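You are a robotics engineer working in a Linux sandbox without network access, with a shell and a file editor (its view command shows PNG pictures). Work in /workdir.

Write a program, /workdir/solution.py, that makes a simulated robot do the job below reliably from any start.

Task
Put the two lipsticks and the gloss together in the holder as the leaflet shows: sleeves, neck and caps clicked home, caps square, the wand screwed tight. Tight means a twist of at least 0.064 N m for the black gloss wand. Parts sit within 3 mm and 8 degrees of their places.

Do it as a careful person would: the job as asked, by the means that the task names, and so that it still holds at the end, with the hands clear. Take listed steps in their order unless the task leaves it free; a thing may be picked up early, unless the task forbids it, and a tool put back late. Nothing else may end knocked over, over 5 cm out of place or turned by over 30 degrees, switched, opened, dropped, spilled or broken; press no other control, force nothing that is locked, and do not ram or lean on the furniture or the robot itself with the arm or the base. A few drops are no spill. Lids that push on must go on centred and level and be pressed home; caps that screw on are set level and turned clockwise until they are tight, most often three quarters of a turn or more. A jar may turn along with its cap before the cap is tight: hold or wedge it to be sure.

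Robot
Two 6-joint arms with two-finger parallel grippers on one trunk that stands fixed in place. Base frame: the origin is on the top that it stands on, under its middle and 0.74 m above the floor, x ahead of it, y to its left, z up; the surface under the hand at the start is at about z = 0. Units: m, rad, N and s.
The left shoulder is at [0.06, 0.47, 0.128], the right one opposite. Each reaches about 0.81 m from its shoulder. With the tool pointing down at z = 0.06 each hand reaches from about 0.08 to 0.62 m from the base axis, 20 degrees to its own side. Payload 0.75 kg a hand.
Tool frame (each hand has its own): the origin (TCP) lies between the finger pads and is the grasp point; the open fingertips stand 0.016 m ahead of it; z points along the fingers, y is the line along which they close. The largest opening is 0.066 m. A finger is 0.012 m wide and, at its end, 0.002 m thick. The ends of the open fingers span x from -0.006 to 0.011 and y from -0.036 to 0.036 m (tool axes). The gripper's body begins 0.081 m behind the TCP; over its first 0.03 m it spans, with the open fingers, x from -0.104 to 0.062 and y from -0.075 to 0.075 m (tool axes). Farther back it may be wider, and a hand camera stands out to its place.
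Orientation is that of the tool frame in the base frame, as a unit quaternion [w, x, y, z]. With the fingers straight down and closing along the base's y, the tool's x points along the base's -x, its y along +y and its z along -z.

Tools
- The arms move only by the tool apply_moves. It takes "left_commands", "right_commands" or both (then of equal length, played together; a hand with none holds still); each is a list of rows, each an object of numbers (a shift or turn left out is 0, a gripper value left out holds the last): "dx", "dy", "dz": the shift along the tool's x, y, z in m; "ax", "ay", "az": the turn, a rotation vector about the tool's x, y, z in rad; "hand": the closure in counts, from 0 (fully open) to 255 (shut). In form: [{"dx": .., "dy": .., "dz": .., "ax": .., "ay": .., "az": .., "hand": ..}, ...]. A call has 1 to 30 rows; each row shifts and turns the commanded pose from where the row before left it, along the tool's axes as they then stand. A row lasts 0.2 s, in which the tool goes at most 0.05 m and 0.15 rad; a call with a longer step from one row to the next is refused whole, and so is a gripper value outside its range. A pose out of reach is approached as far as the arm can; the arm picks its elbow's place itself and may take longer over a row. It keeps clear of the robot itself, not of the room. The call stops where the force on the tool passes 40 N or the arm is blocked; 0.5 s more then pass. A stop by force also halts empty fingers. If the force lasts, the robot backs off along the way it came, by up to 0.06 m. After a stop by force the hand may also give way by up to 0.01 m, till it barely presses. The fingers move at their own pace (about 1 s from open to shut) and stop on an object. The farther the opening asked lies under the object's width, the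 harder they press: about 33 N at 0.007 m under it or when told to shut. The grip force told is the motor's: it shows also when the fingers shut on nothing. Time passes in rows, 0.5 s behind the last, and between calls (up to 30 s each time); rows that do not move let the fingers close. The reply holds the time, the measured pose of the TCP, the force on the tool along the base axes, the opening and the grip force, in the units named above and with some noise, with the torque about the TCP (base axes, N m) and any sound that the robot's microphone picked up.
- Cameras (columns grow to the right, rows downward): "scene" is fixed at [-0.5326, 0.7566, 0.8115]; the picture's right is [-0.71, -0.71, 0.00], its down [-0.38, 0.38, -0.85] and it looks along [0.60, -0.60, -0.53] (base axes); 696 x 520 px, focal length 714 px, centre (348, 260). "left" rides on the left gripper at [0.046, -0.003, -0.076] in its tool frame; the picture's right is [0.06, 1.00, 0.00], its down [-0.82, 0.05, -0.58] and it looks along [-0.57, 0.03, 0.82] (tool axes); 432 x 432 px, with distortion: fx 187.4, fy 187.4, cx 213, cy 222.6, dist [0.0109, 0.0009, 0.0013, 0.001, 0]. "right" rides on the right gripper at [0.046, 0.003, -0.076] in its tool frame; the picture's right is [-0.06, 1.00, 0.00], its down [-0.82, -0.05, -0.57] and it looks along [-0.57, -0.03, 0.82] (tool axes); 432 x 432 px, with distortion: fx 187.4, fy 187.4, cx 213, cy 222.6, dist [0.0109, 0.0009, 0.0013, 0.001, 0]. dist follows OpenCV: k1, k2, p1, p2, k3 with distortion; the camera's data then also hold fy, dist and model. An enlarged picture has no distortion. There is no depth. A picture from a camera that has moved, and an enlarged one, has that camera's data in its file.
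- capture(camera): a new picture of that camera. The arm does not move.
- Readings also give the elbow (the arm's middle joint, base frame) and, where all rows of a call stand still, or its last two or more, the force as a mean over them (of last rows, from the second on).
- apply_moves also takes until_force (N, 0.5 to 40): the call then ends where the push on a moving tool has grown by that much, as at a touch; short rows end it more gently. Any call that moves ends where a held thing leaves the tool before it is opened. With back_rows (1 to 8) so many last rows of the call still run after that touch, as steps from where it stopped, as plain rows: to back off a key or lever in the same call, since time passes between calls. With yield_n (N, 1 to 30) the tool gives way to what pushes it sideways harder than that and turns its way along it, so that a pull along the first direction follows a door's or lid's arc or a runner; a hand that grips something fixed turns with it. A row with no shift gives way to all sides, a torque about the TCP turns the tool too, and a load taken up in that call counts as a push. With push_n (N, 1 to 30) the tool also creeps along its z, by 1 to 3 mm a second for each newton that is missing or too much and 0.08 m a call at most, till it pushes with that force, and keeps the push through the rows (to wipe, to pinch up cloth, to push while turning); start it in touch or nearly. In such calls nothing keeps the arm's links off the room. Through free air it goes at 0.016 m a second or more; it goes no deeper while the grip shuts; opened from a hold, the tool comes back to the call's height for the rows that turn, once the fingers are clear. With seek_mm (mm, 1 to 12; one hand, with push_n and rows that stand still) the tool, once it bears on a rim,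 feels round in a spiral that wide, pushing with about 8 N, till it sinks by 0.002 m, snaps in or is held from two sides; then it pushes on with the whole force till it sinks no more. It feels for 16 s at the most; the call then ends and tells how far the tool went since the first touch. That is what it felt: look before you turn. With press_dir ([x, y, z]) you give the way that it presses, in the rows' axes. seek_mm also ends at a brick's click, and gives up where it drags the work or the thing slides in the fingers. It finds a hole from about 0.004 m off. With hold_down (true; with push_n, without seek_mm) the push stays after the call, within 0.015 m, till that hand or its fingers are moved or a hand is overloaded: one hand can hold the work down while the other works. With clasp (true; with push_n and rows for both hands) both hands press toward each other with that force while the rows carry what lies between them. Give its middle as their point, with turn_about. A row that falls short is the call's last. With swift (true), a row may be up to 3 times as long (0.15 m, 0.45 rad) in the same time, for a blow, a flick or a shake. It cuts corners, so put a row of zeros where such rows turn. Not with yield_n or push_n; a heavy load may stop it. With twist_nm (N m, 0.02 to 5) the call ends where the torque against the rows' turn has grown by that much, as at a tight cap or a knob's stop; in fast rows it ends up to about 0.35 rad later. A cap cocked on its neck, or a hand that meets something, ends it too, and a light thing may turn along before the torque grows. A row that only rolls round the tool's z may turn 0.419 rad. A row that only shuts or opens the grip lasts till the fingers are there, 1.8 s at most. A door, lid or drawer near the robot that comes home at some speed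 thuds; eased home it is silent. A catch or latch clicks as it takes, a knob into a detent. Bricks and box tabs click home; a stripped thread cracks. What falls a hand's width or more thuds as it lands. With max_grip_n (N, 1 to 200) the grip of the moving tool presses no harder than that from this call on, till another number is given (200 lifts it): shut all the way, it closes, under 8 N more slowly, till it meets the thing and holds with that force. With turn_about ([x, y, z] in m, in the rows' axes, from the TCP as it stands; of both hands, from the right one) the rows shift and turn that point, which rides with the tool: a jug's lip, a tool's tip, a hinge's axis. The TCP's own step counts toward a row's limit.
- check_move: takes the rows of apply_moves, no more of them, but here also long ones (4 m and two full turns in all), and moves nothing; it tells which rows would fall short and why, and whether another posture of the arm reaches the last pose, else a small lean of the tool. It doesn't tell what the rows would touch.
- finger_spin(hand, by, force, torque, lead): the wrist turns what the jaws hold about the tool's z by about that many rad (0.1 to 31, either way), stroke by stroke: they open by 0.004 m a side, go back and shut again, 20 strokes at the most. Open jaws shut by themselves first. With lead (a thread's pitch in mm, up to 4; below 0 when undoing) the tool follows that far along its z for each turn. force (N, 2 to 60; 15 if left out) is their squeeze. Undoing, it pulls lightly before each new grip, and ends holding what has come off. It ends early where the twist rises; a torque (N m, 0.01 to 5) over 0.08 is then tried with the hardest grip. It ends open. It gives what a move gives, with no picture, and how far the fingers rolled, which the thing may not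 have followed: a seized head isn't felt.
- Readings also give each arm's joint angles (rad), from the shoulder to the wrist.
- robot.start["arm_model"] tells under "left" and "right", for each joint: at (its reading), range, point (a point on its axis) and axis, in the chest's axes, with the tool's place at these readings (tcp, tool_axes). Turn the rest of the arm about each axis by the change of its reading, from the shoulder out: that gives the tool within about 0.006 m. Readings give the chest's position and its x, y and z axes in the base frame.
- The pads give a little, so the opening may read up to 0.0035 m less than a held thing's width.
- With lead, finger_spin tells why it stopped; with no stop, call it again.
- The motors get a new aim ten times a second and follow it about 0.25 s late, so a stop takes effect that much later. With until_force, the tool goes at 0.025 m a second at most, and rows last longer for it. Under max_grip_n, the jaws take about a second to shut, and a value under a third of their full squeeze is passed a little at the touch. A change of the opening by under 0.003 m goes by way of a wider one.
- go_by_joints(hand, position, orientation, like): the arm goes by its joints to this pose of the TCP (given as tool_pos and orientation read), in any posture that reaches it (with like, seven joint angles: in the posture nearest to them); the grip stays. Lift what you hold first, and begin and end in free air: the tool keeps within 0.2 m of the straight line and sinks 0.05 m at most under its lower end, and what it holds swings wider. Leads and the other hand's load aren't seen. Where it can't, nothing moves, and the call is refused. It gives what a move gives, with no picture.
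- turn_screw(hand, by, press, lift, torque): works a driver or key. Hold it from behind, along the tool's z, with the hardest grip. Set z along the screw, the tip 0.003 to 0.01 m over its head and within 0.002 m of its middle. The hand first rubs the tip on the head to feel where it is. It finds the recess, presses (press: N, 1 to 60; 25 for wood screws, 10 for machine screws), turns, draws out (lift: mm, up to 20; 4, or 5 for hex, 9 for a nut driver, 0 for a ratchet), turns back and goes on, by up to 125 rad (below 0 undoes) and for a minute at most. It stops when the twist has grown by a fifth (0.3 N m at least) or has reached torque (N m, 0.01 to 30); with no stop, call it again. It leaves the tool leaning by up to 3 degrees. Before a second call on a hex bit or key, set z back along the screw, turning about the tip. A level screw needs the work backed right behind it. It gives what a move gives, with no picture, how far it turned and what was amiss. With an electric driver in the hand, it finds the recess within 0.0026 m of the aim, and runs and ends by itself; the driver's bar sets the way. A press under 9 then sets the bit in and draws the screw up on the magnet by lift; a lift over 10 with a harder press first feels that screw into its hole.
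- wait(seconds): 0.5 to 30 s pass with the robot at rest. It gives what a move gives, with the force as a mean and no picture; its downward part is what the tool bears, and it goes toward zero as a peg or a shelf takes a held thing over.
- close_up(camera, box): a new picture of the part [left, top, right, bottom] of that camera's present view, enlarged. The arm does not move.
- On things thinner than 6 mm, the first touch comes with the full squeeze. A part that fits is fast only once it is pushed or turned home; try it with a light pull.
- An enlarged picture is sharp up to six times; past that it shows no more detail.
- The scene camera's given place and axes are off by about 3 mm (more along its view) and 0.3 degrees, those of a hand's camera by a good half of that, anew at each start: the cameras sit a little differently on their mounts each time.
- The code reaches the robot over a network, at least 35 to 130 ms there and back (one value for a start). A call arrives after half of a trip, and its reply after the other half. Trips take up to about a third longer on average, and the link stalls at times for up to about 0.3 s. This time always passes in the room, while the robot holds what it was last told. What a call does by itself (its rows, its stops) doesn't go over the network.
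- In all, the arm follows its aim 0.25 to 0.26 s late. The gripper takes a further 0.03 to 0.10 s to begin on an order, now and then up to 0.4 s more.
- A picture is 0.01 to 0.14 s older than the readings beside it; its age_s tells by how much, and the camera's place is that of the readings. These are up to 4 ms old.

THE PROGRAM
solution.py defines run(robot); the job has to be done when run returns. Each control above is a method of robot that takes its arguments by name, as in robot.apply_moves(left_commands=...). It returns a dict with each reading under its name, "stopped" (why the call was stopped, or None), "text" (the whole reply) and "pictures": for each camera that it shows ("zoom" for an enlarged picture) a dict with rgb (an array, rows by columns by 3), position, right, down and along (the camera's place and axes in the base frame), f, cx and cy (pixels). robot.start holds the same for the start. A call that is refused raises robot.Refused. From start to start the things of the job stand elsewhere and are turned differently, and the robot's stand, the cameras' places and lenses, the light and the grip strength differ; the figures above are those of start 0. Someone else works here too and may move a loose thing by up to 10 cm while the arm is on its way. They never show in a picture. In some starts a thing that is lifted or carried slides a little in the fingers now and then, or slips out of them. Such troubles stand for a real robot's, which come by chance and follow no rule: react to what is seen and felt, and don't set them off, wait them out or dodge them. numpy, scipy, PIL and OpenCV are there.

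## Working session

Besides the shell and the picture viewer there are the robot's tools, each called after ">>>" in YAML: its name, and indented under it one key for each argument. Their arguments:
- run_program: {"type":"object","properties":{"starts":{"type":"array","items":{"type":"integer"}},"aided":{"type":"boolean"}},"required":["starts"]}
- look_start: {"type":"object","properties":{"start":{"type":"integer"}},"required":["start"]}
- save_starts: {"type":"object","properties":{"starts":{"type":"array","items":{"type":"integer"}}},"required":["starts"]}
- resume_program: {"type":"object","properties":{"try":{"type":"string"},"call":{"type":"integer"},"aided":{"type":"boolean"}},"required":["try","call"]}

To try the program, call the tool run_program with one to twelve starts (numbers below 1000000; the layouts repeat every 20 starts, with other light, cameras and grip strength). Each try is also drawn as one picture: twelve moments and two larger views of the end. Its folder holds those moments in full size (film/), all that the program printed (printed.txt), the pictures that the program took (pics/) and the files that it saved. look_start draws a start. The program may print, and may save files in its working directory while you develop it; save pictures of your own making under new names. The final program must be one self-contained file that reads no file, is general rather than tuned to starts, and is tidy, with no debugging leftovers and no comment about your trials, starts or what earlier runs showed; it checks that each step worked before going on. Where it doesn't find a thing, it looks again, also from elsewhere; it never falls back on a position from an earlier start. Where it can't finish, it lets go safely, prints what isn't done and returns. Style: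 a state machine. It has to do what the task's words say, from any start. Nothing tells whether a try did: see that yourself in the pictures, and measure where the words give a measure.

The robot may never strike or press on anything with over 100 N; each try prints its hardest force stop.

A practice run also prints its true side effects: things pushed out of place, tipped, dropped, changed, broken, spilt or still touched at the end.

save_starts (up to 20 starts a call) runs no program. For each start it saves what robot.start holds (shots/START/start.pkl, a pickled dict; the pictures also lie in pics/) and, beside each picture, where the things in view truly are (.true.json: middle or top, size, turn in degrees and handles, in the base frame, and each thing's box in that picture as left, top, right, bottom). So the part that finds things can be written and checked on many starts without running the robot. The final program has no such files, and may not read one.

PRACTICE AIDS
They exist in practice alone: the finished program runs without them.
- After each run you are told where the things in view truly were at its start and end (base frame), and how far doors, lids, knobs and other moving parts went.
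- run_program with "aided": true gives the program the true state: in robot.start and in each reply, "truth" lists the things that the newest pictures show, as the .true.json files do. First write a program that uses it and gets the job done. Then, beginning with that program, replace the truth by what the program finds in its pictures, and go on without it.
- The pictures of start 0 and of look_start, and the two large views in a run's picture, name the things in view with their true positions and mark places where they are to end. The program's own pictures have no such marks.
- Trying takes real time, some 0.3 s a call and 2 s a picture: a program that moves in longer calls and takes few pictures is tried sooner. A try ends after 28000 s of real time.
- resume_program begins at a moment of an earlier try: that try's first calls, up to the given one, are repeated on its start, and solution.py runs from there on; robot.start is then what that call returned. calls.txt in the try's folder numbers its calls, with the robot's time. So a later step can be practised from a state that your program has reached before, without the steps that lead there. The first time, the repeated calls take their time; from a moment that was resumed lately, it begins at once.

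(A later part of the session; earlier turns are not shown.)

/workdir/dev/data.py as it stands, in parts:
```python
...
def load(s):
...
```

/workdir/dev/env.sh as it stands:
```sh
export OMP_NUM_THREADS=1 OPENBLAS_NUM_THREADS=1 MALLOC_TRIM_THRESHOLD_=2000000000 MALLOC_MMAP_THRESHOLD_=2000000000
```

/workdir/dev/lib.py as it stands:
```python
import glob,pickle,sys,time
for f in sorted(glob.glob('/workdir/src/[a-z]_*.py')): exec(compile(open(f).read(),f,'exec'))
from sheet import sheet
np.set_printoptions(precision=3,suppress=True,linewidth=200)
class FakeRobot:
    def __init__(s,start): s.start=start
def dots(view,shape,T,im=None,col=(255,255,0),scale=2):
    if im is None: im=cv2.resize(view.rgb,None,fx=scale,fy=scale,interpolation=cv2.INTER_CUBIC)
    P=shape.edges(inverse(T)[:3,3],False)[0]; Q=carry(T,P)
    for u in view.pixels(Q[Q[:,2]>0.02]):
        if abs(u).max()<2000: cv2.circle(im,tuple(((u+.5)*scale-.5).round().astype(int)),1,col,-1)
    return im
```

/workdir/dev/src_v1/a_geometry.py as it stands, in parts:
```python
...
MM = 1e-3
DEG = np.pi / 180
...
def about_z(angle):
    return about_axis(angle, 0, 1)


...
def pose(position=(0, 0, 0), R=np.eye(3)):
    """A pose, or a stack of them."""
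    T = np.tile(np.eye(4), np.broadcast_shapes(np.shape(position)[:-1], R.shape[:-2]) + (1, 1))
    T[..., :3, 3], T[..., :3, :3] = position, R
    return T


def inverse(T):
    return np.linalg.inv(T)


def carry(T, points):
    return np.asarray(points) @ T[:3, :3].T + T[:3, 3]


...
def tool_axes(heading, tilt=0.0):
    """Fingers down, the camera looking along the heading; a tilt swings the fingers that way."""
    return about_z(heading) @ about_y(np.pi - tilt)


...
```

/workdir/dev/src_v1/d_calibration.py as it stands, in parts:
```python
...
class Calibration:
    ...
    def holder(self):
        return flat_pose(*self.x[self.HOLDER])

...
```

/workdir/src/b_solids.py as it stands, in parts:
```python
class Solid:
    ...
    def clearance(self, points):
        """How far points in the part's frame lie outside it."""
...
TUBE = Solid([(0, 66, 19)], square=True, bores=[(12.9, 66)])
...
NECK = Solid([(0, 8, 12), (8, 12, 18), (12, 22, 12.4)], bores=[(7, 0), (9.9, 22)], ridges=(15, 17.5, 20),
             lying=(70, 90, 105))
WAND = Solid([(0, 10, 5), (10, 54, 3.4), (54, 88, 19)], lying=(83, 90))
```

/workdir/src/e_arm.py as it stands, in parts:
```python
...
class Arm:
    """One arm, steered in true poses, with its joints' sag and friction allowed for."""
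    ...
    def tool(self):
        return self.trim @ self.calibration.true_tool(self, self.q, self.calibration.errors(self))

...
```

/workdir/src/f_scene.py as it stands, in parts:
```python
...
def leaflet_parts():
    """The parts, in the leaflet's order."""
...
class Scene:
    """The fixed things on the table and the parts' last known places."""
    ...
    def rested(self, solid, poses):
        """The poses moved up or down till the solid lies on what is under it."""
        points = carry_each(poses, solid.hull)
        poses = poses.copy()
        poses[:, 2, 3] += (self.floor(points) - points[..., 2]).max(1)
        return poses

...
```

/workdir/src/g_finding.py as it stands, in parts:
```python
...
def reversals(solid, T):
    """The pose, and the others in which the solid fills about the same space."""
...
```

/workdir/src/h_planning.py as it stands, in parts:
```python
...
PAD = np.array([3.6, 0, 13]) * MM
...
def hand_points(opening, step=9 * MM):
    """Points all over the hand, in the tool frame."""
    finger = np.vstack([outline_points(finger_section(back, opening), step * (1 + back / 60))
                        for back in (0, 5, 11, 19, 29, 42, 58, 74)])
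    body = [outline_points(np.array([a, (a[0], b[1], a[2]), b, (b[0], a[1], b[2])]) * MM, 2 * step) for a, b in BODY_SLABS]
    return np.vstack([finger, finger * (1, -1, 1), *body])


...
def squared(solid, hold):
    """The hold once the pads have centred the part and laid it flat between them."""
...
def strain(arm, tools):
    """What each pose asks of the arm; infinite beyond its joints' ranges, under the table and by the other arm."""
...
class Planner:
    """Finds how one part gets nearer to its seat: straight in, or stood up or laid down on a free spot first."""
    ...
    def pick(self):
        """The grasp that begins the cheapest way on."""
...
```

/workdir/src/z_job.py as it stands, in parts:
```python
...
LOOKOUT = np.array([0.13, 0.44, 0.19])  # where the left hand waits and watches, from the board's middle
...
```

```bash
cd /workdir/dev; . ./env.sh; cat > t19.py <<'EOF'
from data import *
def world(s):
    D=pickle.load(open(f'/workdir/data/{s}.pkl','rb')); F=pickle.load(open(f'/workdir/data/found{s}.pkl','rb'))
    cal,_,_,T=load(s); ref=pickle.load(open(f'/workdir/data/ref{s}.pkl','rb'))
    sc=Scene(cal,leaflet_parts()); sc.leaflet=F['leaflet']; sc.clutter=F['clutter']
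    names=list(F['poses'])
    for p in sc.parts:
        n=[k for k in names if all(w in k for w in p.name.split()[-1:]) and (p.name.split()[0] in k or p.solid in (TUBE,NECK,WAND))][0]
        p.pose=F['poses'][n]
        if 'silver' in p.name: p.pose=ref[n]
        if p.pose[2,2]<-0.95: p.pose=reversals(p.solid,p.pose)[1]
    arms=[Arm(FakeRobot(D['start']),h,cal) for h in('left','right')]
    return sc,arms
def descr(m):
    R=m.tool[:3,:3]; hd=np.arctan2(-R[0,1],R[1,1]); tilt=np.arcsin(R[:,2]@about_z(hd)[:,0])
    return f"{m.arm.name[0]} c{m.cost:4.1f} at {carry(m.tool,PAD)*1000//1} hd {hd/DEG:4.0f} tilt {tilt/DEG:3.0f} roll {np.arcsin(R[2,1])/DEG:3.0f} op {m.opening/MM:.0f}"
if __name__=='__main__':
  flip='flip' in sys.argv
  for s in [int(a) for a in sys.argv[1:] if a.isdigit()]:
    sc,arms=world(s)
    for a in arms:
        place=carry(sc.calibration.board,LOOKOUT*(1,a.side,1)); x,y,_=sc.calibration.holder[:3,3]-place; T=pose(place,tool_axes(np.arctan2(y,x),10*DEG))
        c=sc.clearance(carry(T,hand_points(0.066))).min()
        if c<0.04 or not np.isfinite(strain(a,T[None])[0]): print(s,'lookout',a.name,strain(a,T[None]),c)
    for p in sc.parts:
        odd=p.pose[2,2]<0.98
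        if flip and not odd: continue
        if flip: p.pose=sc.rested(p.solid,reversals(p.solid,p.pose)[[8 if p.solid.slant else 1]])[0]
        for leg in range(4):
            t0=time.time(); pl=Planner(sc,arms,p); m=pl.pick(); t1=time.time()-t0
            if m.arm is None: print(s,p.name,'NO PLAN <<<',p.pose[:3,3],p.pose[:3,2]); break
            hold=squared(p.solid,inverse(m.tool)@p.pose)
            d,seated=pl.place(m.arm,hold,0)
            if odd or not seated or m.cost+d.cost>2.5 or 'all' in sys.argv: print(s,f'{p.name:14s}',descr(m),'->','SEAT' if seated else 'put ',descr(d),'up %.1f'%(d.tool@hold)[2,2],'%.1fs'%t1)
            p.pose=d.tool@hold
            if seated: break
EOF
(python3 t19.py 200 201 203 204 205 206 207 > /tmp/p1.txt 2>&1 &  python3 t19.py 212 214 215 216 218 219 > /tmp/p2.txt 2>&1; wait); cat /tmp/p1.txt /tmp/p2.txt | cut -c1-190
```

```text
200 garnet bullet  r c 1.2 at [444. -69.   7.] hd   -1 tilt  15 roll  -3 op 24 -> put  r c 8.7 at [392. -14.  15.] hd   60 tilt  15 roll  -0 op 20 up 0.0 0.9s
200 garnet bullet  l c 1.3 at [392. -14.  16.] hd   60 tilt -25 roll  -0 op 24 -> put  l c 5.3 at [218. 169.  29.] hd   60 tilt  65 roll   0 op 20 up 1.0 1.4s
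200 garnet bullet  l c 0.0 at [219. 171.  33.] hd  -60 tilt   0 roll  -0 op 24 -> SEAT l c 0.0 at [289.  49.  77.] hd  -60 tilt   0 roll   0 op 20 up 1.0 0.9s
201 gloss tube     r c 1.7 at [ 117. -284.   10.] hd   11 tilt  55 roll  -0 op 31 -> SEAT r c 3.2 at [ 288. -120.   62.] hd   90 tilt -35 roll   0 op 27 up 1.0 1.8s
201 silver sleeve  r c 2.1 at [ 133. -126.   11.] hd   -0 tilt  54 roll   7 op 28 -> SEAT r c 3.2 at [292. -63.  57.] hd   -0 tilt -35 roll   0 op 24 up 1.0 0.9s
203 garnet case    l c 0.4 at [173.  68.  21.] hd  -28 tilt  31 roll   1 op 34 -> SEAT l c 0.0 at [299.  50.  36.] hd  -90 tilt   0 roll   0 op 30 up 1.0 1.2s
203 gloss tube     r c 1.5 at [ 384. -302.   15.] hd   91 tilt -15 roll  -0 op 31 -> put  r c 5.8 at [ 312. -234.   52.] hd  120 tilt  75 roll   0 op 27 up 1.0 2.0s
203 gloss tube     r c 0.0 at [ 309. -228.   63.] hd   30 tilt   0 roll   0 op 31 -> SEAT r c 0.0 at [299. -66.  73.] hd   90 tilt   0 roll   0 op 27 up 1.0 1.1s
203 petal bullet   l c 2.1 at [160. 154.   9.] hd    1 tilt  52 roll   4 op 24 -> put  l c 4.9 at [217.  69.  23.] hd -120 tilt -45 roll  -0 op 20 up 1.0 0.9s
203 petal bullet   l c 0.0 at [218.  71.  33.] hd  -70 tilt   0 roll   0 op 24 -> SEAT l c 0.0 at [299.  -8.  77.] hd  -60 tilt   0 roll  -0 op 20 up 1.0 0.6s
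204 petal case     l c 0.7 at [391. 233.  11.] hd   81 tilt  45 roll  -0 op 34 -> put  l c 4.9 at [196. -11.  23.] hd -150 tilt -45 roll   0 op 30 up 1.0 0.9s
204 petal case     r c 0.0 at [196. -11.  26.] hd   30 tilt   0 roll   0 op 34 -> SEAT r c 0.0 at [287. -60.  36.] hd   90 tilt   0 roll   0 op 30 up 1.0 0.8s
205 garnet cap     l c 0.2 at [270. 286.  11.] hd  -76 tilt -35 roll   0 op 34 -> put  l c 5.0 at [226. 138.  44.] hd  180 tilt  55 roll   0 op 30 up 1.0 1.6s
205 garnet cap     l c 0.0 at [226. 138.  48.] hd  -90 tilt   0 roll  -0 op 34 -> SEAT l c 0.0 at [295.  46.  82.] hd  -90 tilt   0 roll   0 op 30 up 1.0 1.7s
206 wiper neck     r c 2.1 at [ 459. -225.    8.] hd  110 tilt  60 roll   4 op 24 -> SEAT r c 2.4 at [292. -69.  94.] hd  120 tilt -30 roll   0 op 20 up 1.0 0.4s
207 petal case     l c 0.6 at [201. 279.  11.] hd -120 tilt -35 roll  -0 op 34 -> put  l c 5.2 at [194.  98.  23.] hd   60 tilt  55 roll   0 op 30 up 1.0 1.1s
207 petal case     l c 0.0 at [194.  99.  25.] hd  -30 tilt   0 roll  -0 op 34 -> SEAT l c 0.0 at [284. -12.  36.] hd  -90 tilt   0 roll   0 op 30 up 1.0 0.9s
207 garnet cap     r c 2.0 at [117. -61.  18.] hd -180 tilt  55 roll   0 op 34 -> SEAT r c 3.4 at [276.  46.  55.] hd  180 tilt -35 roll   0 op 30 up 1.0 2.1s
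212 garnet case    r c 1.1 at [ 159. -111.   11.] hd -156 tilt -45 roll   0 op 34 -> put  r c 4.9 at [201. 170.  22.] hd   45 tilt  45 roll   0 op 30 up 1.0 1.3s
212 garnet case    l c 0.0 at [201. 170.  26.] hd  -45 tilt   0 roll   0 op 34 -> SEAT l c 0.0 at [291.  48.  36.] hd  -90 tilt   0 roll   0 op 30 up 1.0 0.7s
212 silver sleeve  l c 2.9 at [163. -61.  11.] hd    0 tilt  46 roll  12 op 28 -> put  l c 4.8 at [102. 157.  13.] hd  -75 tilt -45 roll   0 op 24 up 1.0 2.5s
212 silver sleeve  l c 0.0 at [101. 160.  41.] hd  -85 tilt   0 roll  -0 op 28 -> SEAT l c 0.0 at [291. -10.  65.] hd  -60 tilt   0 roll  -0 op 24 up 1.0 0.8s
214 gloss tube     r c 1.7 at [ 198. -259.   10.] hd   -8 tilt  55 roll  -0 op 31 -> SEAT r c 3.4 at [342. -67.  37.] hd    0 tilt -35 roll   0 op 27 up 1.0 1.7s
214 petal cap      l c 0.4 at [504. 118.  19.] hd    0 tilt  29 roll   1 op 34 -> put  l c 8.5 at [173.  60.  10.] hd  -75 tilt  15 roll   0 op 30 up 0.0 1.7s
214 petal cap      l c 0.3 at [173.  60.  11.] hd  -75 tilt -35 roll  -0 op 34 -> put  l c 5.1 at [170.  70.  36.] hd  165 tilt  55 roll   0 op 30 up 1.0 2.0s
214 petal cap      r c 0.0 at [170.  70.  40.] hd   75 tilt   0 roll  -0 op 34 -> SEAT r c 0.1 at [341.  -9.  82.] hd   90 tilt   0 roll  -0 op 30 up 1.0 1.5s
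215 garnet case    l c 1.2 at [444. -55.  13.] hd  -23 tilt  46 roll  12 op 34 -> put  l c 4.6 at [207. 140.  20.] hd  -15 tilt -45 roll  -0 op 30 up 1.0 1.8s
215 garnet case    l c 0.0 at [207. 140.  26.] hd -105 tilt   0 roll  -0 op 34 -> SEAT l c 0.0 at [288.  49.  36.] hd  -90 tilt   0 roll   0 op 30 up 1.0 1.0s
215 garnet bullet  r c 1.5 at [ 358. -306.    8.] hd  -88 tilt -31 roll  -4 op 24 -> put  r c 6.6 at [387. 139.  30.] hd   90 tilt  65 roll   0 op 20 up 1.0 1.4s
215 garnet bullet  l c 0.0 at [387. 141.  33.] hd  -50 tilt   0 roll   0 op 24 -> SEAT l c 0.0 at [288.  49.  77.] hd  -60 tilt   0 roll  -0 op 20 up 1.0 0.6s
215 wiper neck     r c 0.3 at [ 422. -355.    7.] hd    7 tilt  15 roll  -2 op 30 -> put  r c 8.6 at [147.  60.   6.] hd   90 tilt   0 roll   0 op 26 up 0.0 0.5s
215 wiper neck     l c 0.2 at [147.  60.   9.] hd  -90 tilt -35 roll   0 op 30 -> put  l c 5.4 at [ 388. -128.   18.] hd  -90 tilt  55 roll  -0 op 26 up 1.0 0.4s
215 wiper neck     r c 0.0 at [ 388. -129.   26.] hd   50 tilt   0 roll  -0 op 24 -> SEAT r c 0.0 at [288. -67.  94.] hd   60 tilt   0 roll   0 op 20 up 1.0 0.4s
216 wiper neck     r c 0.4 at [156.  45.   8.] hd  -21 tilt  -0 roll   3 op 30 -> put  r c 8.5 at [165. -80.   8.] hd   75 tilt  15 roll   0 op 26 up 0.0 0.7s
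216 wiper neck     r c 0.2 at [165. -80.   9.] hd   75 tilt -35 roll   0 op 30 -> put  r c 5.1 at [ 246. -119.   18.] hd  -60 tilt  55 roll   0 op 26 up 1.0 0.4s
216 wiper neck     r c 0.0 at [ 246. -119.   26.] hd   60 tilt   0 roll   0 op 24 -> SEAT r c 0.0 at [ 336. -117.   94.] hd   50 tilt   0 roll   0 op 20 up 1.0 0.4s
218 petal case     l c 0.2 at [162. 146.  21.] hd -177 tilt -22 roll   1 op 34 -> SEAT l c 0.0 at [287. -13.  36.] hd  -90 tilt   0 roll   0 op 30 up 1.0 1.2s
219 garnet cap     r c 0.4 at [505. -41.  23.] hd   -1 tilt  23 roll  -1 op 34 -> put  r c 8.7 at [174.  65.   9.] hd  -15 tilt   0 roll   0 op 30 up 0.0 1.1s
219 garnet cap     l c 1.7 at [152.  70.  11.] hd  165 tilt  55 roll   0 op 34 -> SEAT l c 3.5 at [343.  44.  56.] hd  180 tilt -35 roll   0 op 30 up 1.0 1.3s
```

>>> run_program:
  starts: [220,221,222,223,226,227,232,236]
  aided: true

```text
start 220: the program ran to its end; ended at 1186 s after 632 calls; force stops 2, the hardest at 40 N; side effects: none; picture: runs/026_start220/film.png
truly, at the start (base frame, m): garnet lipstick case middle [0.395, 0.019, 0.02], turned -33.0 degrees; garnet lipstick bullet middle [0.441, -0.069, 0.006], turned 90.0 degrees; petal lipstick case middle [0.112, 0.07, 0.012], turned 87.0 degrees; petal lipstick bullet middle [0.191, 0.038, 0.026], turned -68.0 degrees; coral gloss tube middle [0.396, -0.298, 0.033], turned -126.0 degrees; gold twist sleeve middle [0.268, 0.229, 0.032], turned 100.0 degrees; garnet lipstick cap middle [0.322, 0.275, 0.026], turned 13.0 degrees; silver twist sleeve middle [0.125, 0.006, 0.024], turned 162.0 degrees; petal lipstick cap middle [0.158, 0.239, 0.026], turned 1.0 degrees; white wiper neck middle [0.218, -0.058, 0.019], turned -131.0 degrees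; black gloss wand middle [0.38, -0.225, 0.06], turned 90.0 degrees; steel lipstick holder middle [0.29, -0.01, 0.019], turned -90.0 degrees; green work board middle [0.3, -0.01, 0.035], turned -90.0 degrees; lip set leaflet middle [0.559, 0.019, 0.133], turned -90.0 degrees; white wash cloth middle [0.255, -0.442, 0.019]
truly, at the end (base frame, m): garnet lipstick case middle [0.289, 0.045, 0.03], turned -90.0 degrees; garnet lipstick bullet middle [0.289, 0.045, 0.07], turned -154.0 degrees; petal lipstick case middle [0.289, -0.013, 0.03], turned 0.0 degrees; coral gloss tube middle [0.289, -0.071, 0.051], turned -90.0 degrees; gold twist sleeve middle [0.289, 0.045, 0.048], turned 85.0 degrees; garnet lipstick cap middle [0.289, 0.045, 0.068], turned 0.0 degrees; petal lipstick cap middle [0.289, -0.013, 0.068], turned 0.0 degrees; white wiper neck middle [0.289, -0.071, 0.087], turned -77.0 degrees; black gloss wand middle [0.289, -0.071, 0.078], turned -179.0 degrees; white wash cloth middle [0.255, -0.442, 0.019]; lilac tray middle [0.39, -0.705, 0.018], turned -90.0 degrees; lip set leaflet middle [0.559, 0.019, 0.133], turned -90.0 degrees; white tray middle [0.075, -0.662, 0.018], turned -90.0 degrees
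Interrupted: stopped in row 3 (right hand): the force on the tool passed its limit at 40 N (the readings are from after the stop); the commanded pose is now the measured one
Interrupted: stopped in row 3 (right hand): the force on the tool passed its limit at 40 N (the readings are from after the stop); the commanded pose is now the measured one
The set is together.

start 221: the program ran to its end; ended at 651 s after 378 calls; force stops 0; side effects: none; picture: runs/026_start221/film.png
truly, at the start (base frame, m): garnet lipstick case middle [0.384, -0.122, 0.02], turned 41.0 degrees; garnet lipstick bullet middle [0.398, 0.02, 0.026], turned 17.0 degrees; petal lipstick case middle [0.367, -0.074, 0.02], turned 85.0 degrees; coral gloss tube middle [0.131, -0.28, 0.01], turned 12.0 degrees; gold twist sleeve middle [0.242, 0.225, 0.024], turned -130.0 degrees; garnet lipstick cap middle [0.439, 0.064, 0.026], turned 46.0 degrees; silver twist sleeve middle [0.145, -0.123, 0.008], turned -90.0 degrees; petal lipstick cap middle [0.221, 0.018, 0.034], turned -160.0 degrees; white wiper neck middle [0.321, -0.368, 0.011], turned 6.0 degrees; black gloss wand middle [0.38, -0.275, 0.06], turned 90.0 degrees; steel lipstick holder middle [0.29, -0.06, 0.019], turned -90.0 degrees; green work board middle [0.3, -0.06, 0.035], turned -90.0 degrees; lip set leaflet middle [0.565, -0.06, 0.133], turned -90.0 degrees; white wash cloth middle [0.255, -0.492, 0.019]
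truly, at the end (base frame, m): garnet lipstick case middle [0.29, -0.001, 0.03], turned 90.0 degrees; garnet lipstick bullet middle [0.398, 0.02, 0.026], turned 17.0 degrees; petal lipstick case middle [0.29, -0.059, 0.03], turned 90.0 degrees; coral gloss tube middle [0.131, -0.28, 0.01], turned 12.0 degrees; gold twist sleeve middle [0.242, 0.225, 0.024], turned -130.0 degrees; garnet lipstick cap middle [0.439, 0.064, 0.026], turned 46.0 degrees; silver twist sleeve middle [0.145, -0.123, 0.008], turned -90.0 degrees; petal lipstick cap middle [0.221, 0.018, 0.034], turned -160.0 degrees; white wiper neck middle [0.321, -0.368, 0.011], turned 6.0 degrees; black gloss wand middle [0.38, -0.275, 0.06], turned 90.0 degrees; white wash cloth middle [0.255, -0.492, 0.019]
Not done: gloss tube, gold sleeve, silver sleeve, garnet bullet, petal bullet, garnet cap, petal cap, wiper neck, gloss wand.

start 222: the program ran to its end; ended at 924 s after 532 calls; force stops 0; side effects: none; picture: runs/026_start222/film.png
truly, at the start (base frame, m): garnet lipstick case middle [0.372, 0.2, 0.02], turned 31.0 degrees; garnet lipstick bullet middle [0.37, -0.122, 0.026], turned 139.0 degrees; petal lipstick case middle [0.127, -0.021, 0.012], turned -28.0 degrees; petal lipstick bullet middle [0.153, 0.103, 0.018], turned -139.0 degrees; coral gloss tube middle [0.438, -0.183, 0.033], turned -152.0 degrees; gold twist sleeve middle [0.386, 0.028, 0.032], turned 132.0 degrees; garnet lipstick cap middle [0.353, 0.107, 0.034], turned 89.0 degrees; silver twist sleeve middle [0.161, 0.231, 0.024], turned -112.0 degrees; petal lipstick cap middle [0.32, 0.252, 0.034], turned 81.0 degrees; white wiper neck middle [0.173, -0.062, 0.011], turned -179.0 degrees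; black gloss wand middle [0.38, -0.225, 0.06], turned 90.0 degrees; steel lipstick holder middle [0.29, -0.01, 0.019], turned -90.0 degrees; green work board middle [0.3, -0.01, 0.035], turned -90.0 degrees; lip set leaflet middle [0.565, -0.01, 0.133], turned -90.0 degrees; white wash cloth middle [0.255, -0.442, 0.019]
truly, at the end (base frame, m): garnet lipstick case middle [0.29, 0.048, 0.03], turned 0.0 degrees; garnet lipstick bullet middle [0.29, 0.048, 0.07], turned 163.0 degrees; petal lipstick case middle [0.29, -0.01, 0.03], turned -90.0 degrees; coral gloss tube middle [0.29, -0.068, 0.051], turned 180.0 degrees; gold twist sleeve middle [0.29, 0.048, 0.048], turned 123.0 degrees; garnet lipstick cap middle [0.29, 0.048, 0.068], turned 90.0 degrees; petal lipstick cap middle [0.29, -0.01, 0.068], turned -1.0 degrees; black gloss wand middle [0.291, -0.067, 0.08], turned 2.0 degrees; white wash cloth middle [0.255, -0.442, 0.019]
The set is together.

start 223: the program ran to its end; ended at 1172 s after 613 calls; force stops 0; side effects: none; picture: runs/026_start223/film.png
truly, at the start (base frame, m): garnet lipstick case middle [0.167, 0.066, 0.016], turned 151.0 degrees; garnet lipstick bullet middle [0.397, -0.188, 0.026], turned -90.0 degrees; petal lipstick case middle [0.394, -0.012, 0.02], turned 147.0 degrees; petal lipstick bullet middle [0.15, 0.153, 0.006], turned 90.0 degrees; coral gloss tube middle [0.375, -0.316, 0.01], turned -179.0 degrees; gold twist sleeve middle [0.34, 0.214, 0.032], turned 8.0 degrees; garnet lipstick cap middle [0.243, 0.219, 0.034], turned -154.0 degrees; silver twist sleeve middle [0.443, -0.068, 0.024], turned 40.0 degrees; petal lipstick cap middle [0.13, 0.24, 0.026], turned 42.0 degrees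; white wiper neck middle [0.206, 0.131, 0.019], turned 92.0 degrees; black gloss wand middle [0.38, -0.225, 0.06], turned 90.0 degrees; steel lipstick holder middle [0.29, -0.01, 0.019], turned -90.0 degrees; green work board middle [0.3, -0.01, 0.035], turned -90.0 degrees; lip set leaflet middle [0.565, -0.01, 0.133], turned -90.0 degrees; white wash cloth middle [0.255, -0.442, 0.019]
truly, at the end (base frame, m): garnet lipstick case middle [0.291, 0.048, 0.03], turned 90.0 degrees; garnet lipstick bullet middle [0.291, 0.048, 0.07], turned 171.0 degrees; petal lipstick case middle [0.29, -0.01, 0.03], turned 90.0 degrees; coral gloss tube middle [0.29, -0.068, 0.051], turned 89.0 degrees; gold twist sleeve middle [0.291, 0.048, 0.048], turned -9.0 degrees; garnet lipstick cap middle [0.291, 0.048, 0.068], turned -180.0 degrees; silver twist sleeve middle [0.29, -0.01, 0.048], turned -38.0 degrees; petal lipstick cap middle [0.29, -0.01, 0.068], turned 0.0 degrees; white wiper neck middle [0.29, -0.068, 0.088], turned -41.0 degrees; black gloss wand middle [0.29, -0.068, 0.081], turned -8.0 degrees; white wash cloth middle [0.255, -0.442, 0.019]; lilac tray middle [0.39, -0.705, 0.018], turned -90.0 degrees
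The set is together.

start 226: the program did not end by itself; ended at 68 s after 46 calls; force stops 0; side effects: none; picture: runs/026_start226/film.png
truly, at the start (base frame, m): garnet lipstick case middle [0.136, 0.241, 0.012], turned 149.0 degrees; garnet lipstick bullet middle [0.221, -0.073, 0.026], turned 6.0 degrees; petal lipstick case middle [0.257, 0.251, 0.02], turned 151.0 degrees; petal lipstick bullet middle [0.201, -0.217, 0.026], turned 14.0 degrees; coral gloss tube middle [0.389, -0.135, 0.041], turned -56.0 degrees; gold twist sleeve middle [0.151, 0.153, 0.024], turned -82.0 degrees; garnet lipstick cap middle [0.381, -0.095, 0.034], turned -62.0 degrees; silver twist sleeve middle [0.194, 0.038, 0.032], turned 160.0 degrees; petal lipstick cap middle [0.108, 0.191, 0.026], turned 15.0 degrees; white wiper neck middle [0.455, -0.216, 0.008], turned 59.0 degrees; black gloss wand middle [0.38, -0.225, 0.06], turned 90.0 degrees; steel lipstick holder middle [0.29, -0.01, 0.019], turned -90.0 degrees; green work board middle [0.3, -0.01, 0.035], turned -90.0 degrees; lip set leaflet middle [0.536, 0.007, 0.133], turned -89.0 degrees; white wash cloth middle [0.255, -0.442, 0.019]
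truly, at the end (base frame, m): garnet lipstick case middle [0.136, 0.241, 0.012], turned 149.0 degrees; garnet lipstick bullet middle [0.221, -0.073, 0.026], turned 6.0 degrees; petal lipstick case middle [0.257, 0.251, 0.02], turned 151.0 degrees; petal lipstick bullet middle [0.201, -0.217, 0.026], turned 14.0 degrees; coral gloss tube middle [0.389, -0.135, 0.041], turned -56.0 degrees; gold twist sleeve middle [0.151, 0.153, 0.024], turned -82.0 degrees; garnet lipstick cap middle [0.381, -0.095, 0.034], turned -62.0 degrees; silver twist sleeve middle [0.194, 0.038, 0.032], turned 160.0 degrees; petal lipstick cap middle [0.108, 0.191, 0.026], turned 15.0 degrees; white wiper neck middle [0.455, -0.216, 0.008], turned 59.0 degrees; black gloss wand middle [0.38, -0.225, 0.06], turned 90.0 degrees; steel lipstick holder middle [0.29, -0.01, 0.019], turned -90.0 degrees; white wash cloth middle [0.255, -0.442, 0.019]; green work board middle [0.3, -0.01, 0.035], turned -90.0 degrees

start 227: the program ran to its end; ended at 1329 s after 690 calls; force stops 0; side effects: none; picture: runs/026_start227/film.png
truly, at the start (base frame, m): garnet lipstick case middle [0.058, 0.113, 0.012], turned 101.0 degrees; garnet lipstick bullet middle [0.413, -0.034, 0.026], turned 68.0 degrees; petal lipstick case middle [0.208, 0.284, 0.011], turned -30.0 degrees; petal lipstick bullet middle [0.336, -0.129, 0.026], turned 134.0 degrees; coral gloss tube middle [0.376, -0.057, 0.041], turned -11.0 degrees; gold twist sleeve middle [0.122, 0.081, 0.024], turned -146.0 degrees; garnet lipstick cap middle [0.134, -0.06, 0.011], turned 91.0 degrees; silver twist sleeve middle [0.223, -0.112, 0.032], turned 9.0 degrees; petal lipstick cap middle [0.188, 0.179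, 0.034], turned 160.0 degrees; white wiper neck middle [0.404, 0.014, 0.019], turned 113.0 degrees; black gloss wand middle [0.38, -0.225, 0.06], turned 90.0 degrees; steel lipstick holder middle [0.29, -0.01, 0.019], turned -90.0 degrees; green work board middle [0.3, -0.01, 0.035], turned -90.0 degrees; lip set leaflet middle [0.543, -0.011, 0.133], turned -87.0 degrees; white wash cloth middle [0.255, -0.442, 0.019]
truly, at the end (base frame, m): garnet lipstick case middle [0.29, 0.048, 0.03], turned 90.0 degrees; garnet lipstick bullet middle [0.413, -0.034, 0.026], turned 68.0 degrees; petal lipstick case middle [0.29, -0.01, 0.03], turned 90.0 degrees; petal lipstick bullet middle [0.336, -0.129, 0.026], turned 134.0 degrees; coral gloss tube middle [0.376, -0.057, 0.041], turned -11.0 degrees; gold twist sleeve middle [0.122, 0.081, 0.024], turned -146.0 degrees; garnet lipstick cap middle [0.134, -0.06, 0.011], turned 91.0 degrees; silver twist sleeve middle [0.223, -0.112, 0.032], turned 9.0 degrees; petal lipstick cap middle [0.188, 0.179, 0.034], turned 160.0 degrees; white wiper neck middle [0.404, 0.014, 0.019], turned 113.0 degrees; black gloss wand middle [0.38, -0.225, 0.06], turned 90.0 degrees; white wash cloth middle [0.255, -0.442, 0.019]; lilac tray middle [0.39, -0.705, 0.018], turned -90.0 degrees; lip set leaflet middle [0.543, -0.011, 0.133], turned -87.0 degrees; green work board middle [0.3, -0.01, 0.035], turned -90.0 degrees; steel lipstick holder middle [0.29, -0.01, 0.019], turned -90.0 degrees
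abort

start 232: the program ran to its end; ended at 1000 s after 572 calls; force stops 0; side effects: none; picture: runs/026_start232/film.png
truly, at the start (base frame, m): garnet lipstick case middle [0.161, -0.11, 0.011], turned -66.0 degrees; garnet lipstick bullet middle [0.362, -0.08, 0.026], turned -10.0 degrees; petal lipstick case middle [0.374, -0.008, 0.02], turned -29.0 degrees; petal lipstick bullet middle [0.187, 0.07, 0.026], turned -175.0 degrees; coral gloss tube middle [0.152, -0.223, 0.033], turned -18.0 degrees; gold twist sleeve middle [0.281, 0.272, 0.024], turned -73.0 degrees; garnet lipstick cap middle [0.207, 0.033, 0.034], turned -151.0 degrees; silver twist sleeve middle [0.152, -0.06, 0.008], turned 90.0 degrees; petal lipstick cap middle [0.406, 0.158, 0.034], turned -127.0 degrees; white wiper neck middle [0.126, -0.12, 0.011], turned -114.0 degrees; black gloss wand middle [0.38, -0.225, 0.06], turned 90.0 degrees; steel lipstick holder middle [0.29, -0.01, 0.019], turned -90.0 degrees; green work board middle [0.3, -0.01, 0.035], turned -90.0 degrees; lip set leaflet middle [0.543, -0.045, 0.133], turned -93.0 degrees; white wash cloth middle [0.255, -0.442, 0.019]
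truly, at the end (base frame, m): garnet lipstick case middle [0.29, 0.048, 0.03], turned 90.0 degrees; garnet lipstick bullet middle [0.291, 0.048, 0.07], turned 11.0 degrees; petal lipstick case middle [0.29, -0.01, 0.03], turned 0.0 degrees; coral gloss tube middle [0.29, -0.068, 0.051], turned -2.0 degrees; gold twist sleeve middle [0.29, 0.048, 0.048], turned -89.0 degrees; garnet lipstick cap middle [0.29, 0.048, 0.068], turned -180.0 degrees; petal lipstick cap middle [0.29, -0.01, 0.068], turned -180.0 degrees; black gloss wand middle [0.29, -0.068, 0.078], turned -36.0 degrees; white wash cloth middle [0.255, -0.442, 0.019]; lip set leaflet middle [0.543, -0.045, 0.133], turned -93.0 degrees
The set is together.

start 236: the program did not end by itself; ended at 70 s after 46 calls; force stops 0; side effects: none; picture: runs/026_start236/film.png
truly, at the start (base frame, m): garnet lipstick case middle [0.431, -0.124, 0.02], turned -155.0 degrees; garnet lipstick bullet middle [0.195, -0.243, 0.018], turned 131.0 degrees; petal lipstick case middle [0.428, -0.007, 0.02], turned -37.0 degrees; petal lipstick bullet middle [0.363, -0.345, 0.018], turned 95.0 degrees; coral gloss tube middle [0.316, -0.255, 0.041], turned -143.0 degrees; gold twist sleeve middle [0.492, 0.187, 0.024], turned -76.0 degrees; garnet lipstick cap middle [0.247, -0.123, 0.034], turned -136.0 degrees; silver twist sleeve middle [0.493, 0.047, 0.024], turned -100.0 degrees; petal lipstick cap middle [0.12, -0.007, 0.026], turned 169.0 degrees; white wiper neck middle [0.162, 0.044, 0.008], turned -143.0 degrees; black gloss wand middle [0.43, -0.275, 0.06], turned 90.0 degrees; white wash cloth middle [0.305, -0.492, 0.019]; steel lipstick holder middle [0.34, -0.06, 0.019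], turned -90.0 degrees; green work board middle [0.35, -0.06, 0.035], turned -90.0 degrees
truly, at the end (base frame, m): garnet lipstick case middle [0.431, -0.124, 0.02], turned -155.0 degrees; garnet lipstick bullet middle [0.195, -0.243, 0.018], turned 131.0 degrees; petal lipstick case middle [0.428, -0.007, 0.02], turned -37.0 degrees; petal lipstick bullet middle [0.363, -0.345, 0.018], turned 95.0 degrees; coral gloss tube middle [0.316, -0.255, 0.041], turned -143.0 degrees; gold twist sleeve middle [0.492, 0.187, 0.024], turned -76.0 degrees; garnet lipstick cap middle [0.247, -0.123, 0.034], turned -136.0 degrees; silver twist sleeve middle [0.493, 0.047, 0.024], turned -100.0 degrees; petal lipstick cap middle [0.12, -0.007, 0.026], turned 169.0 degrees; white wiper neck middle [0.162, 0.044, 0.008], turned -143.0 degrees; black gloss wand middle [0.43, -0.275, 0.06], turned 90.0 degrees; steel lipstick holder middle [0.34, -0.06, 0.019], turned -90.0 degrees; white wash cloth middle [0.305, -0.492, 0.019]; green work board middle [0.35, -0.06, 0.035], turned -90.0 degrees
```

```bash
cd /workdir/runs; free -m; cat /sys/fs/cgroup/memory.max /sys/fs/cgroup/memory.events 2>/dev/null; for s in 226 236; do ls 026_start$s; cat 026_start$s/printed.txt; tail -3 026_start$s/trace.txt; tail -3 026_start$s/calls.txt; done; grep -h "cpu" 026_start*/trace.txt | cut -c1-150 | head -30; dmesg 2>/dev/null | tail -5
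```

```text
               total        used        free      shared  buff/cache   available
Mem:            3991         334        3607          13         272        3656
Swap:              0           0           0
calls.txt
film
film.png
pics
printed.txt
solution.py
trace.txt
        travel 15 [2.9 1.9 1.8] [ 0.1 -0.4 -0.1]
        travel 7 [-0.1  1.4 -1. ] [ 0.1 -0.1 -0.1]
        travel 29 [-0.  -1.5 -0.6] [0.2 0.2 0.3]
44 67.3 s close_up
45 67.6 s close_up
46 67.9 s close_up
calls.txt
film
film.png
pics
printed.txt
solution.py
trace.txt
        travel 15 [1.  0.7 1.1] [ 0.3  0.1 -0.3]
        travel 7 [ 0.4 -0.5 -0.3] [-0.   0.2  0.1]
        travel 30 [-0.8  0.5  0.4] [-0.4  0.   0.3]
44 69.1 s close_up
45 69.3 s close_up
46 69.6 s close_up
     leaflet [163.5  29.5   0. ] board [299.1  -8.9   0.  289.2  -8.9  -0. ] cpu 107
     leaflet [162.8  30.4   0. ] board [299.9  -8.9   0.8 289.8  -8.9   0.4] cpu 12
calls 632 cpu 187.017243793
     leaflet [169.   0.   0.] board [298.9 -61.9  -4.1 289.1 -61.8  -4. ] cpu 106
     leaflet [168.7  -0.3   0. ] board [299.  -62.3  -4.2 289.3 -62.2  -3.8] cpu 55
     leaflet [168.7  -0.3   0. ] board [299.1 -62.4  -4.6 289.4 -62.2  -4.1] cpu 54
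     leaflet [168.7  -0.3   0. ] board [299.2 -62.4  -4.7 289.5 -62.2  -4.2] cpu 49
calls 378 cpu 305.679866806
     leaflet [168.8  -0.2   0. ] board [297.3 -12.6  -3.3 287.6 -12.6  -3.2] cpu 110
calls 532 cpu 166.237822511
     leaflet [169.1  -0.1   0. ] board [309.   -7.9   3.8 299.1  -7.8   3.9] cpu 113
     leaflet [169.1  -0.    0. ] board [309.8  -8.3   3.  299.8  -8.2   3.1] cpu 38
calls 613 cpu 217.275564929
     leaflet [147.   -5.6   0. ] board [294.6 -11.7  -2.  284.7 -11.6  -1.6] cpu 121
     leaflet [147.   -5.5   0. ] board [294.7 -11.8  -1.7 284.8 -11.7  -1.4] cpu 69
     leaflet [147.1  -5.6   0. ] board [294.7 -11.8  -1.8 284.9 -11.7  -1.4] cpu 61
     leaflet [147.1  -5.5   0. ] board [294.8 -11.7  -1.5 285.  -11.6  -1.2] cpu 68
     leaflet [147.   -5.5   0. ] board [294.8 -11.7  -1.5 285.  -11.6  -1.2] cpu 56
     leaflet [147.1  -5.5   0. ] board [294.8 -11.7  -1.6 285.  -11.7  -1.3] cpu 76
     leaflet [147.1  -5.5   0. ] board [294.8 -11.7  -1.6 285.  -11.7  -1.3] cpu 79
     leaflet [147.   -5.5   0. ] board [294.8 -11.7  -1.6 285.  -11.6  -1.2] cpu 69
     leaflet [147.   -5.5   0. ] board [294.9 -11.7  -1.5 285.  -11.6  -1.2] cpu 64
     leaflet [147.   -5.5   0. ] board [294.9 -11.7  -1.5 285.  -11.6  -1.2] cpu 79
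     leaflet [147.   -5.5   0. ] board [294.9 -11.7  -1.5 285.  -11.6  -1.1] cpu 76
     leaflet [147.1  -5.5   0. ] board [294.9 -11.7  -1.5 285.  -11.6  -1.1] cpu 64
calls 690 cpu 916.922310841
     leaflet [147.4 -30.8   0. ] board [302.2  -9.4   0.5 292.4  -9.4   0.9] cpu 110
calls 572 cpu 178.174137659
```

```bash
cd /workdir/runs; grep -v "^        " 026_start221/trace.txt | cut -c1-200 | sed -n 1,75p
```

```text
[0 t0] orient garnet case
[2 t8] survey garnet case
     garnet case [ 382.7 -124.2   20.1] tilt 0 | true tilt 0 err [0.  0.  0.1] yaw err -1 true 41.0 score 0.72 margin 234  
     petal case [365.7 -76.2  20.1] tilt 0 | true tilt 0 err [-0.1 -0.   0.1] yaw err 0 true -5.0 score 0.72 margin 170  
     gloss tube [ 129.  -281.     9.6] tilt 90 | true tilt 90 err [ 0.   0.2 -0.4] score 0.93 margin 7 rival 
     gold sleeve [242.2 223.5  24.1] tilt 0 | true tilt 0 err [0.2 0.2 0.1] score 0.67 margin 147  
     silver sleeve [ 143.4 -124.6    8.2] tilt 90 | true tilt 90 err [-0.2 -0.3  0.2] score 0.59 margin 43  
     garnet bullet [397.2  17.7  26. ] tilt 0 | true tilt 0 err [-0.  0.  0.] score 0.93 margin 70  
     petal bullet [130.1 -62.4  18.1] tilt 0 | true tilt 0 err [ 0.2 -0.1  0.1] score 0.54 margin 51  
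     garnet cap [438.3  61.4  25.6] tilt 0 | true tilt 0 err [-0.1 -0.1 -0.4] yaw err 1 true -44.0 score 0.52 margin 37  
     petal cap [220.2  16.5  33.5] tilt 0 | true tilt 0 err [ 0.   0.1 -0.5] yaw err 0 true 20.0 score 0.88 margin 63  
     wiper neck [ 318.7 -369.8   11.1] tilt 0 | true tilt 0 err [0.1 0.2 0.1] score 0.63 margin 44  
     gloss wand [ 378.1 -277.3   58.2] tilt 0 | true tilt 0 err [ 0.1 -0.1 -1.8] score 0.56 margin 0  socket
     leaflet [169.   0.   0.] board [298.9 -61.9  -4.1 289.1 -61.8  -4. ] cpu 106
[47 t72] choose garnet case
     pick right c0.0 pad [ 382.6 -124.2   26.1] hd 40 tilt 0 roll -0 op 34
[47 t72] approach garnet case
     refind True score 0.59 shift [-0.2  0.9 -0.1] [ 382.4 -123.4   20. ] tilt 0 | true tilt 0 err [-0.3  1.   0. ] yaw err -0 true 41.0 agree [25  0 98]
[51 t108] grasp garnet case
     width 21.4
[58 t116] bring garnet case
     to right c0.1 pad [289.4  -3.2  35.6] hd 90 tilt 1 roll -0 op 30 | kept d[ 0.9 -0.1 -0.1] r[-0.   0.6  0.1] slid d[ 0.9 -0.  -0.1] r[-0.   0.8  0. ] [149.3 149.1] [322.3 322.4]
     held [291.6  -6.1  52. ] tilt 1 | true tilt 0 err [-0.4 -0.9  0. ] yaw err -0 true 0.0
[62 t119] insert garnet case
   #70 apply_moves stopped: stopped in row 5 (right hand): it sank and bears again, or is held from two sides; the commanded pose is now the measured one heard: None
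     seek 4 s [-0.1  0.  -0.2] ["right joints allow a turn about the tool's z of: [3.491, -2.443]", 'the right tool went since the first touch: [-0.0001, -0.0001, -0.0105]']
[73 t133] check garnet case
     refind True score 0.53 shift [ 0.3  0.1 -0. ] [289.6  -4.2  30. ] tilt 0 | true tilt 0 err [ 0.7 -1.  -0. ] yaw err -0 true 0.0 agree [  0  84 100] [77 71  0]
[76 t133] advance garnet case
[76 t133] choose petal case
     pick right c0.0 pad [365.7 -76.2  26.1] hd 85 tilt -0 roll -0 op 34
[76 t133] approach petal case
     refind True score 0.62 shift [ 0.2  0.  -0.2] [365.9 -76.2  20. ] tilt 0 | true tilt 0 err [ 0.2  0.3 -0. ] yaw err 0 true -5.0 agree [ 0  0 98]
[80 t138] grasp petal case
     width 21.8
[85 t144] bring petal case
     to right c0.1 pad [288.8 -61.7  36.2] hd 90 tilt -0 roll -0 op 30 | kept d[-0.1 -0.2  0.7] r[-0.1 -0.3  0. ] slid d[-0.2 -0.1  1. ] r[-0.2 -0.3 -0. ] [184.5 194.5] [324.  325.7]
     held [289.2 -61.3  52.7] tilt 0 | true tilt 0 err [ 0.5 -0.2  0.7] yaw err 0 true 0.0
[89 t146] insert petal case
   #97 apply_moves stopped: stopped in row 5 (right hand): it sank and bears again, or is held from two sides; the commanded pose is now the measured one heard: None
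     seek 8 s [ 0.9  1.3 10.6] ["right joints allow a turn about the tool's z of: [3.491, -2.443]", 'the right tool went since the first touch: [-0.001, 0.0, -0.0011]']
[99 t163] bring petal case
     to right c0.0 pad [288.6 -61.6  36. ] hd 90 tilt 0 roll -0 op 30 | kept d[ 0.2 -0.1 -0.2] r[-0.1  0.6 -0. ] slid d[ 0.2 -0.1 -0.2] r[-0.1  0.6 -0. ] [205.1 204.4] [324. 324.]
     held [290.1 -61.5  59.5] tilt 0 | true tilt 1 err [ 0.4 -0.4  0.5] yaw err -0 true 0.0
[103 t165] insert petal case
   #111 apply_moves stopped: stopped in row 5 (right hand): it sank and bears again, or is held from two sides; the commanded pose is now the measured one heard: None
     seek 4 s [ 0.2  1.6 -1. ] ["right joints allow a turn about the tool's z of: [3.491, -2.443]", 'the right tool went since the first touch: [-0.0003, -0.0004, -0.0106]']
[114 t180] check petal case
     refind True score 0.61 shift [ 0.2 -0.   0.2] [289.1 -62.1  30.2] tilt 0 | true tilt 0 err [ 0.5 -1.   0.2] yaw err -1 true 0.0 agree [ 0 88 97] [86 69  0]
[117 t180] advance petal case
[117 t180] choose gloss tube
[117 t180] inspect gloss tube
     refind True score 0.69 shift [-0.9 -0.3 -0.2] [ 128.1 -281.3    9.4] tilt 90 | true tilt 90 err [-0.7  0.2 -0.6] agree [  0   0 100]
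     [ 128.9 -281.2    9.5] tilt 90 | true tilt 90 err [ 0.1  0.3 -0.5] margin 16
[120 t187] choose gloss tube
     pick right c1.8 pad [ 117.1 -283.5   10.3] hd 11 tilt 55 roll 0 op 31
[120 t187] approach gloss tube
     refind True score 0.56 shift [ 1.1 -1.  -0.2] [ 130.  -282.2    9.4] tilt 90 | true tilt 90 err [ 1.3 -0.7 -0.6] agree [55  0 15]
[125 t204] grasp gloss tube
     width 30.3
[128 t207] withdraw gloss tube
[131 t210] choose gloss tube
     pick right c1.8 pad [ 118.3 -284.7   10.2] hd 12 tilt 55 roll 0 op 31
[131 t210] approach gloss tube
     refind True score 0.58 shift [ 0.1 -0.1 -0. ] [ 130.1 -282.3    9.3] tilt 90 | true tilt 90 err [ 1.4 -0.7 -0.7] agree [55  0 10]
[134 t214] grasp gloss tube
     width 30.3
[137 t217] withdraw gloss tube
[140 t219] choose gloss tube
     pick right c1.8 pad [ 118.4 -284.7   10.1] hd 12 tilt 55 roll 0 op 31
[140 t219] approach gloss tube
     refind True score 0.51 shift [0.  0.3 0.1] [ 130.2 -281.9    9.5] tilt 90 | true tilt 90 err [ 1.4 -0.4 -0.5] agree [55  0  5]
[143 t224] grasp gloss tube
     width 30.3
[146 t227] withdraw gloss tube
```

```bash
cd /workdir/runs; sed -n '/\[120 t187\] approach/,/\[140 t219\]/p' 026_start221/trace.txt | cut -c1-160; grep -v "^        " 026_start227/trace.txt | cut -c1-200 | sed -n '/choose gloss tube/,$p' | head -24;  sed -n 1,14p 026_start227/trace.txt | cut -c1-10 >/dev/null; grep "^     [a-z]* [a-z]* \[.*score" 026_start227/trace.txt | head -11 | cut -c1-160
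```

```text
[120 t187] approach gloss tube
        travel 65 [-6.2  7.5 14.2] [5.5 4.4 0.3]
     refind True score 0.56 shift [ 1.1 -1.  -0.2] [ 130.  -282.2    9.4] tilt 90 | true tilt 90 err [ 1.3 -0.7 -0.6] agree [55  0 15]
[125 t204] grasp gloss tube
        settle 1 [-6.4  6.7 12.9] [ 5.2  4.2 -0.3]
        settle 1 [-6.4  6.6 12.9] [ 5.3  4.2 -0.2]
        move 9 [-6.3  6.6 45.3] [ 5.3  4.2 -0.2]
     width 30.3
[128 t207] withdraw gloss tube
        move 3 [-4.8  4.9 11.6] [3.8 2.9 0.2]
[131 t210] choose gloss tube
     pick right c1.8 pad [ 118.3 -284.7   10.2] hd 12 tilt 55 roll 0 op 31
[131 t210] approach gloss tube
        travel 11 [-6.5  6.2 12.5] [4.6 3.5 0.2]
     refind True score 0.58 shift [ 0.1 -0.1 -0. ] [ 130.1 -282.3    9.3] tilt 90 | true tilt 90 err [ 1.4 -0.7 -0.7] agree [55  0 10]
[134 t214] grasp gloss tube
        settle 1 [-6.6  6.4 12. ] [4.5 3.4 0.1]
        settle 1 [-6.6  6.5 12. ] [4.5 3.4 0.1]
        move 9 [-6.7  6.5 44.5] [4.5 3.4 0.1]
     width 30.3
[137 t217] withdraw gloss tube
        move 3 [-8.   7.5 12.7] [4.5 3.4 0.6]
[140 t219] choose gloss tube
     garnet case [ 53.5 111.8  12.1] tilt 0 | true tilt 0 err [ 0.7 -0.   0.1] yaw err 1 true 11.0 score 0.63 margin 109  
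     petal case [203.4 282.   11.1] tilt 90 | true tilt 90 err [ 0.2 -0.5  0.1] score 0.81 margin 11 rival 
     gloss tube [370.5 -58.5  41.1] tilt 0 | true tilt 0 err [0.  0.3 0.1] yaw err -1 true -11.0 score 0.82 margin 145  
     gold sleeve [117.1  80.   24.1] tilt 0 | true tilt 0 err [0.4 0.3 0.1] score 0.79 margin 161  
     silver sleeve [ 217.5 -113.6   32. ] tilt 0 | true tilt 0 err [ 0.1 -0.1  0. ] score 0.34 margin 123  
     garnet bullet [407.5 -35.7  26.1] tilt 0 | true tilt 0 err [-0.   0.2  0.1] score 0.58 margin 45  
     petal bullet [ 330.3 -130.5   26.1] tilt 0 | true tilt 0 err [-0.1  0.2  0.1] score 0.93 margin 63  
     garnet cap [128.8 -61.1  11. ] tilt 90 | true tilt 90 err [0.4 0.3 0. ] score 0.65 margin 16  
     petal cap [183.1 177.6  33.6] tilt 0 | true tilt 0 err [ 0.2  0.1 -0.4] yaw err 0 true -20.0 score 0.95 margin 88  
     wiper neck [398.5  12.3  19.3] tilt 0 | true tilt 0 err [-0.1  0.1  0.3] score 0.58 margin 47  
     gloss wand [ 374.3 -226.8   59. ] tilt 0 | true tilt 0 err [ 0.1  0.  -1. ] score 0.59 margin 0  socket
```

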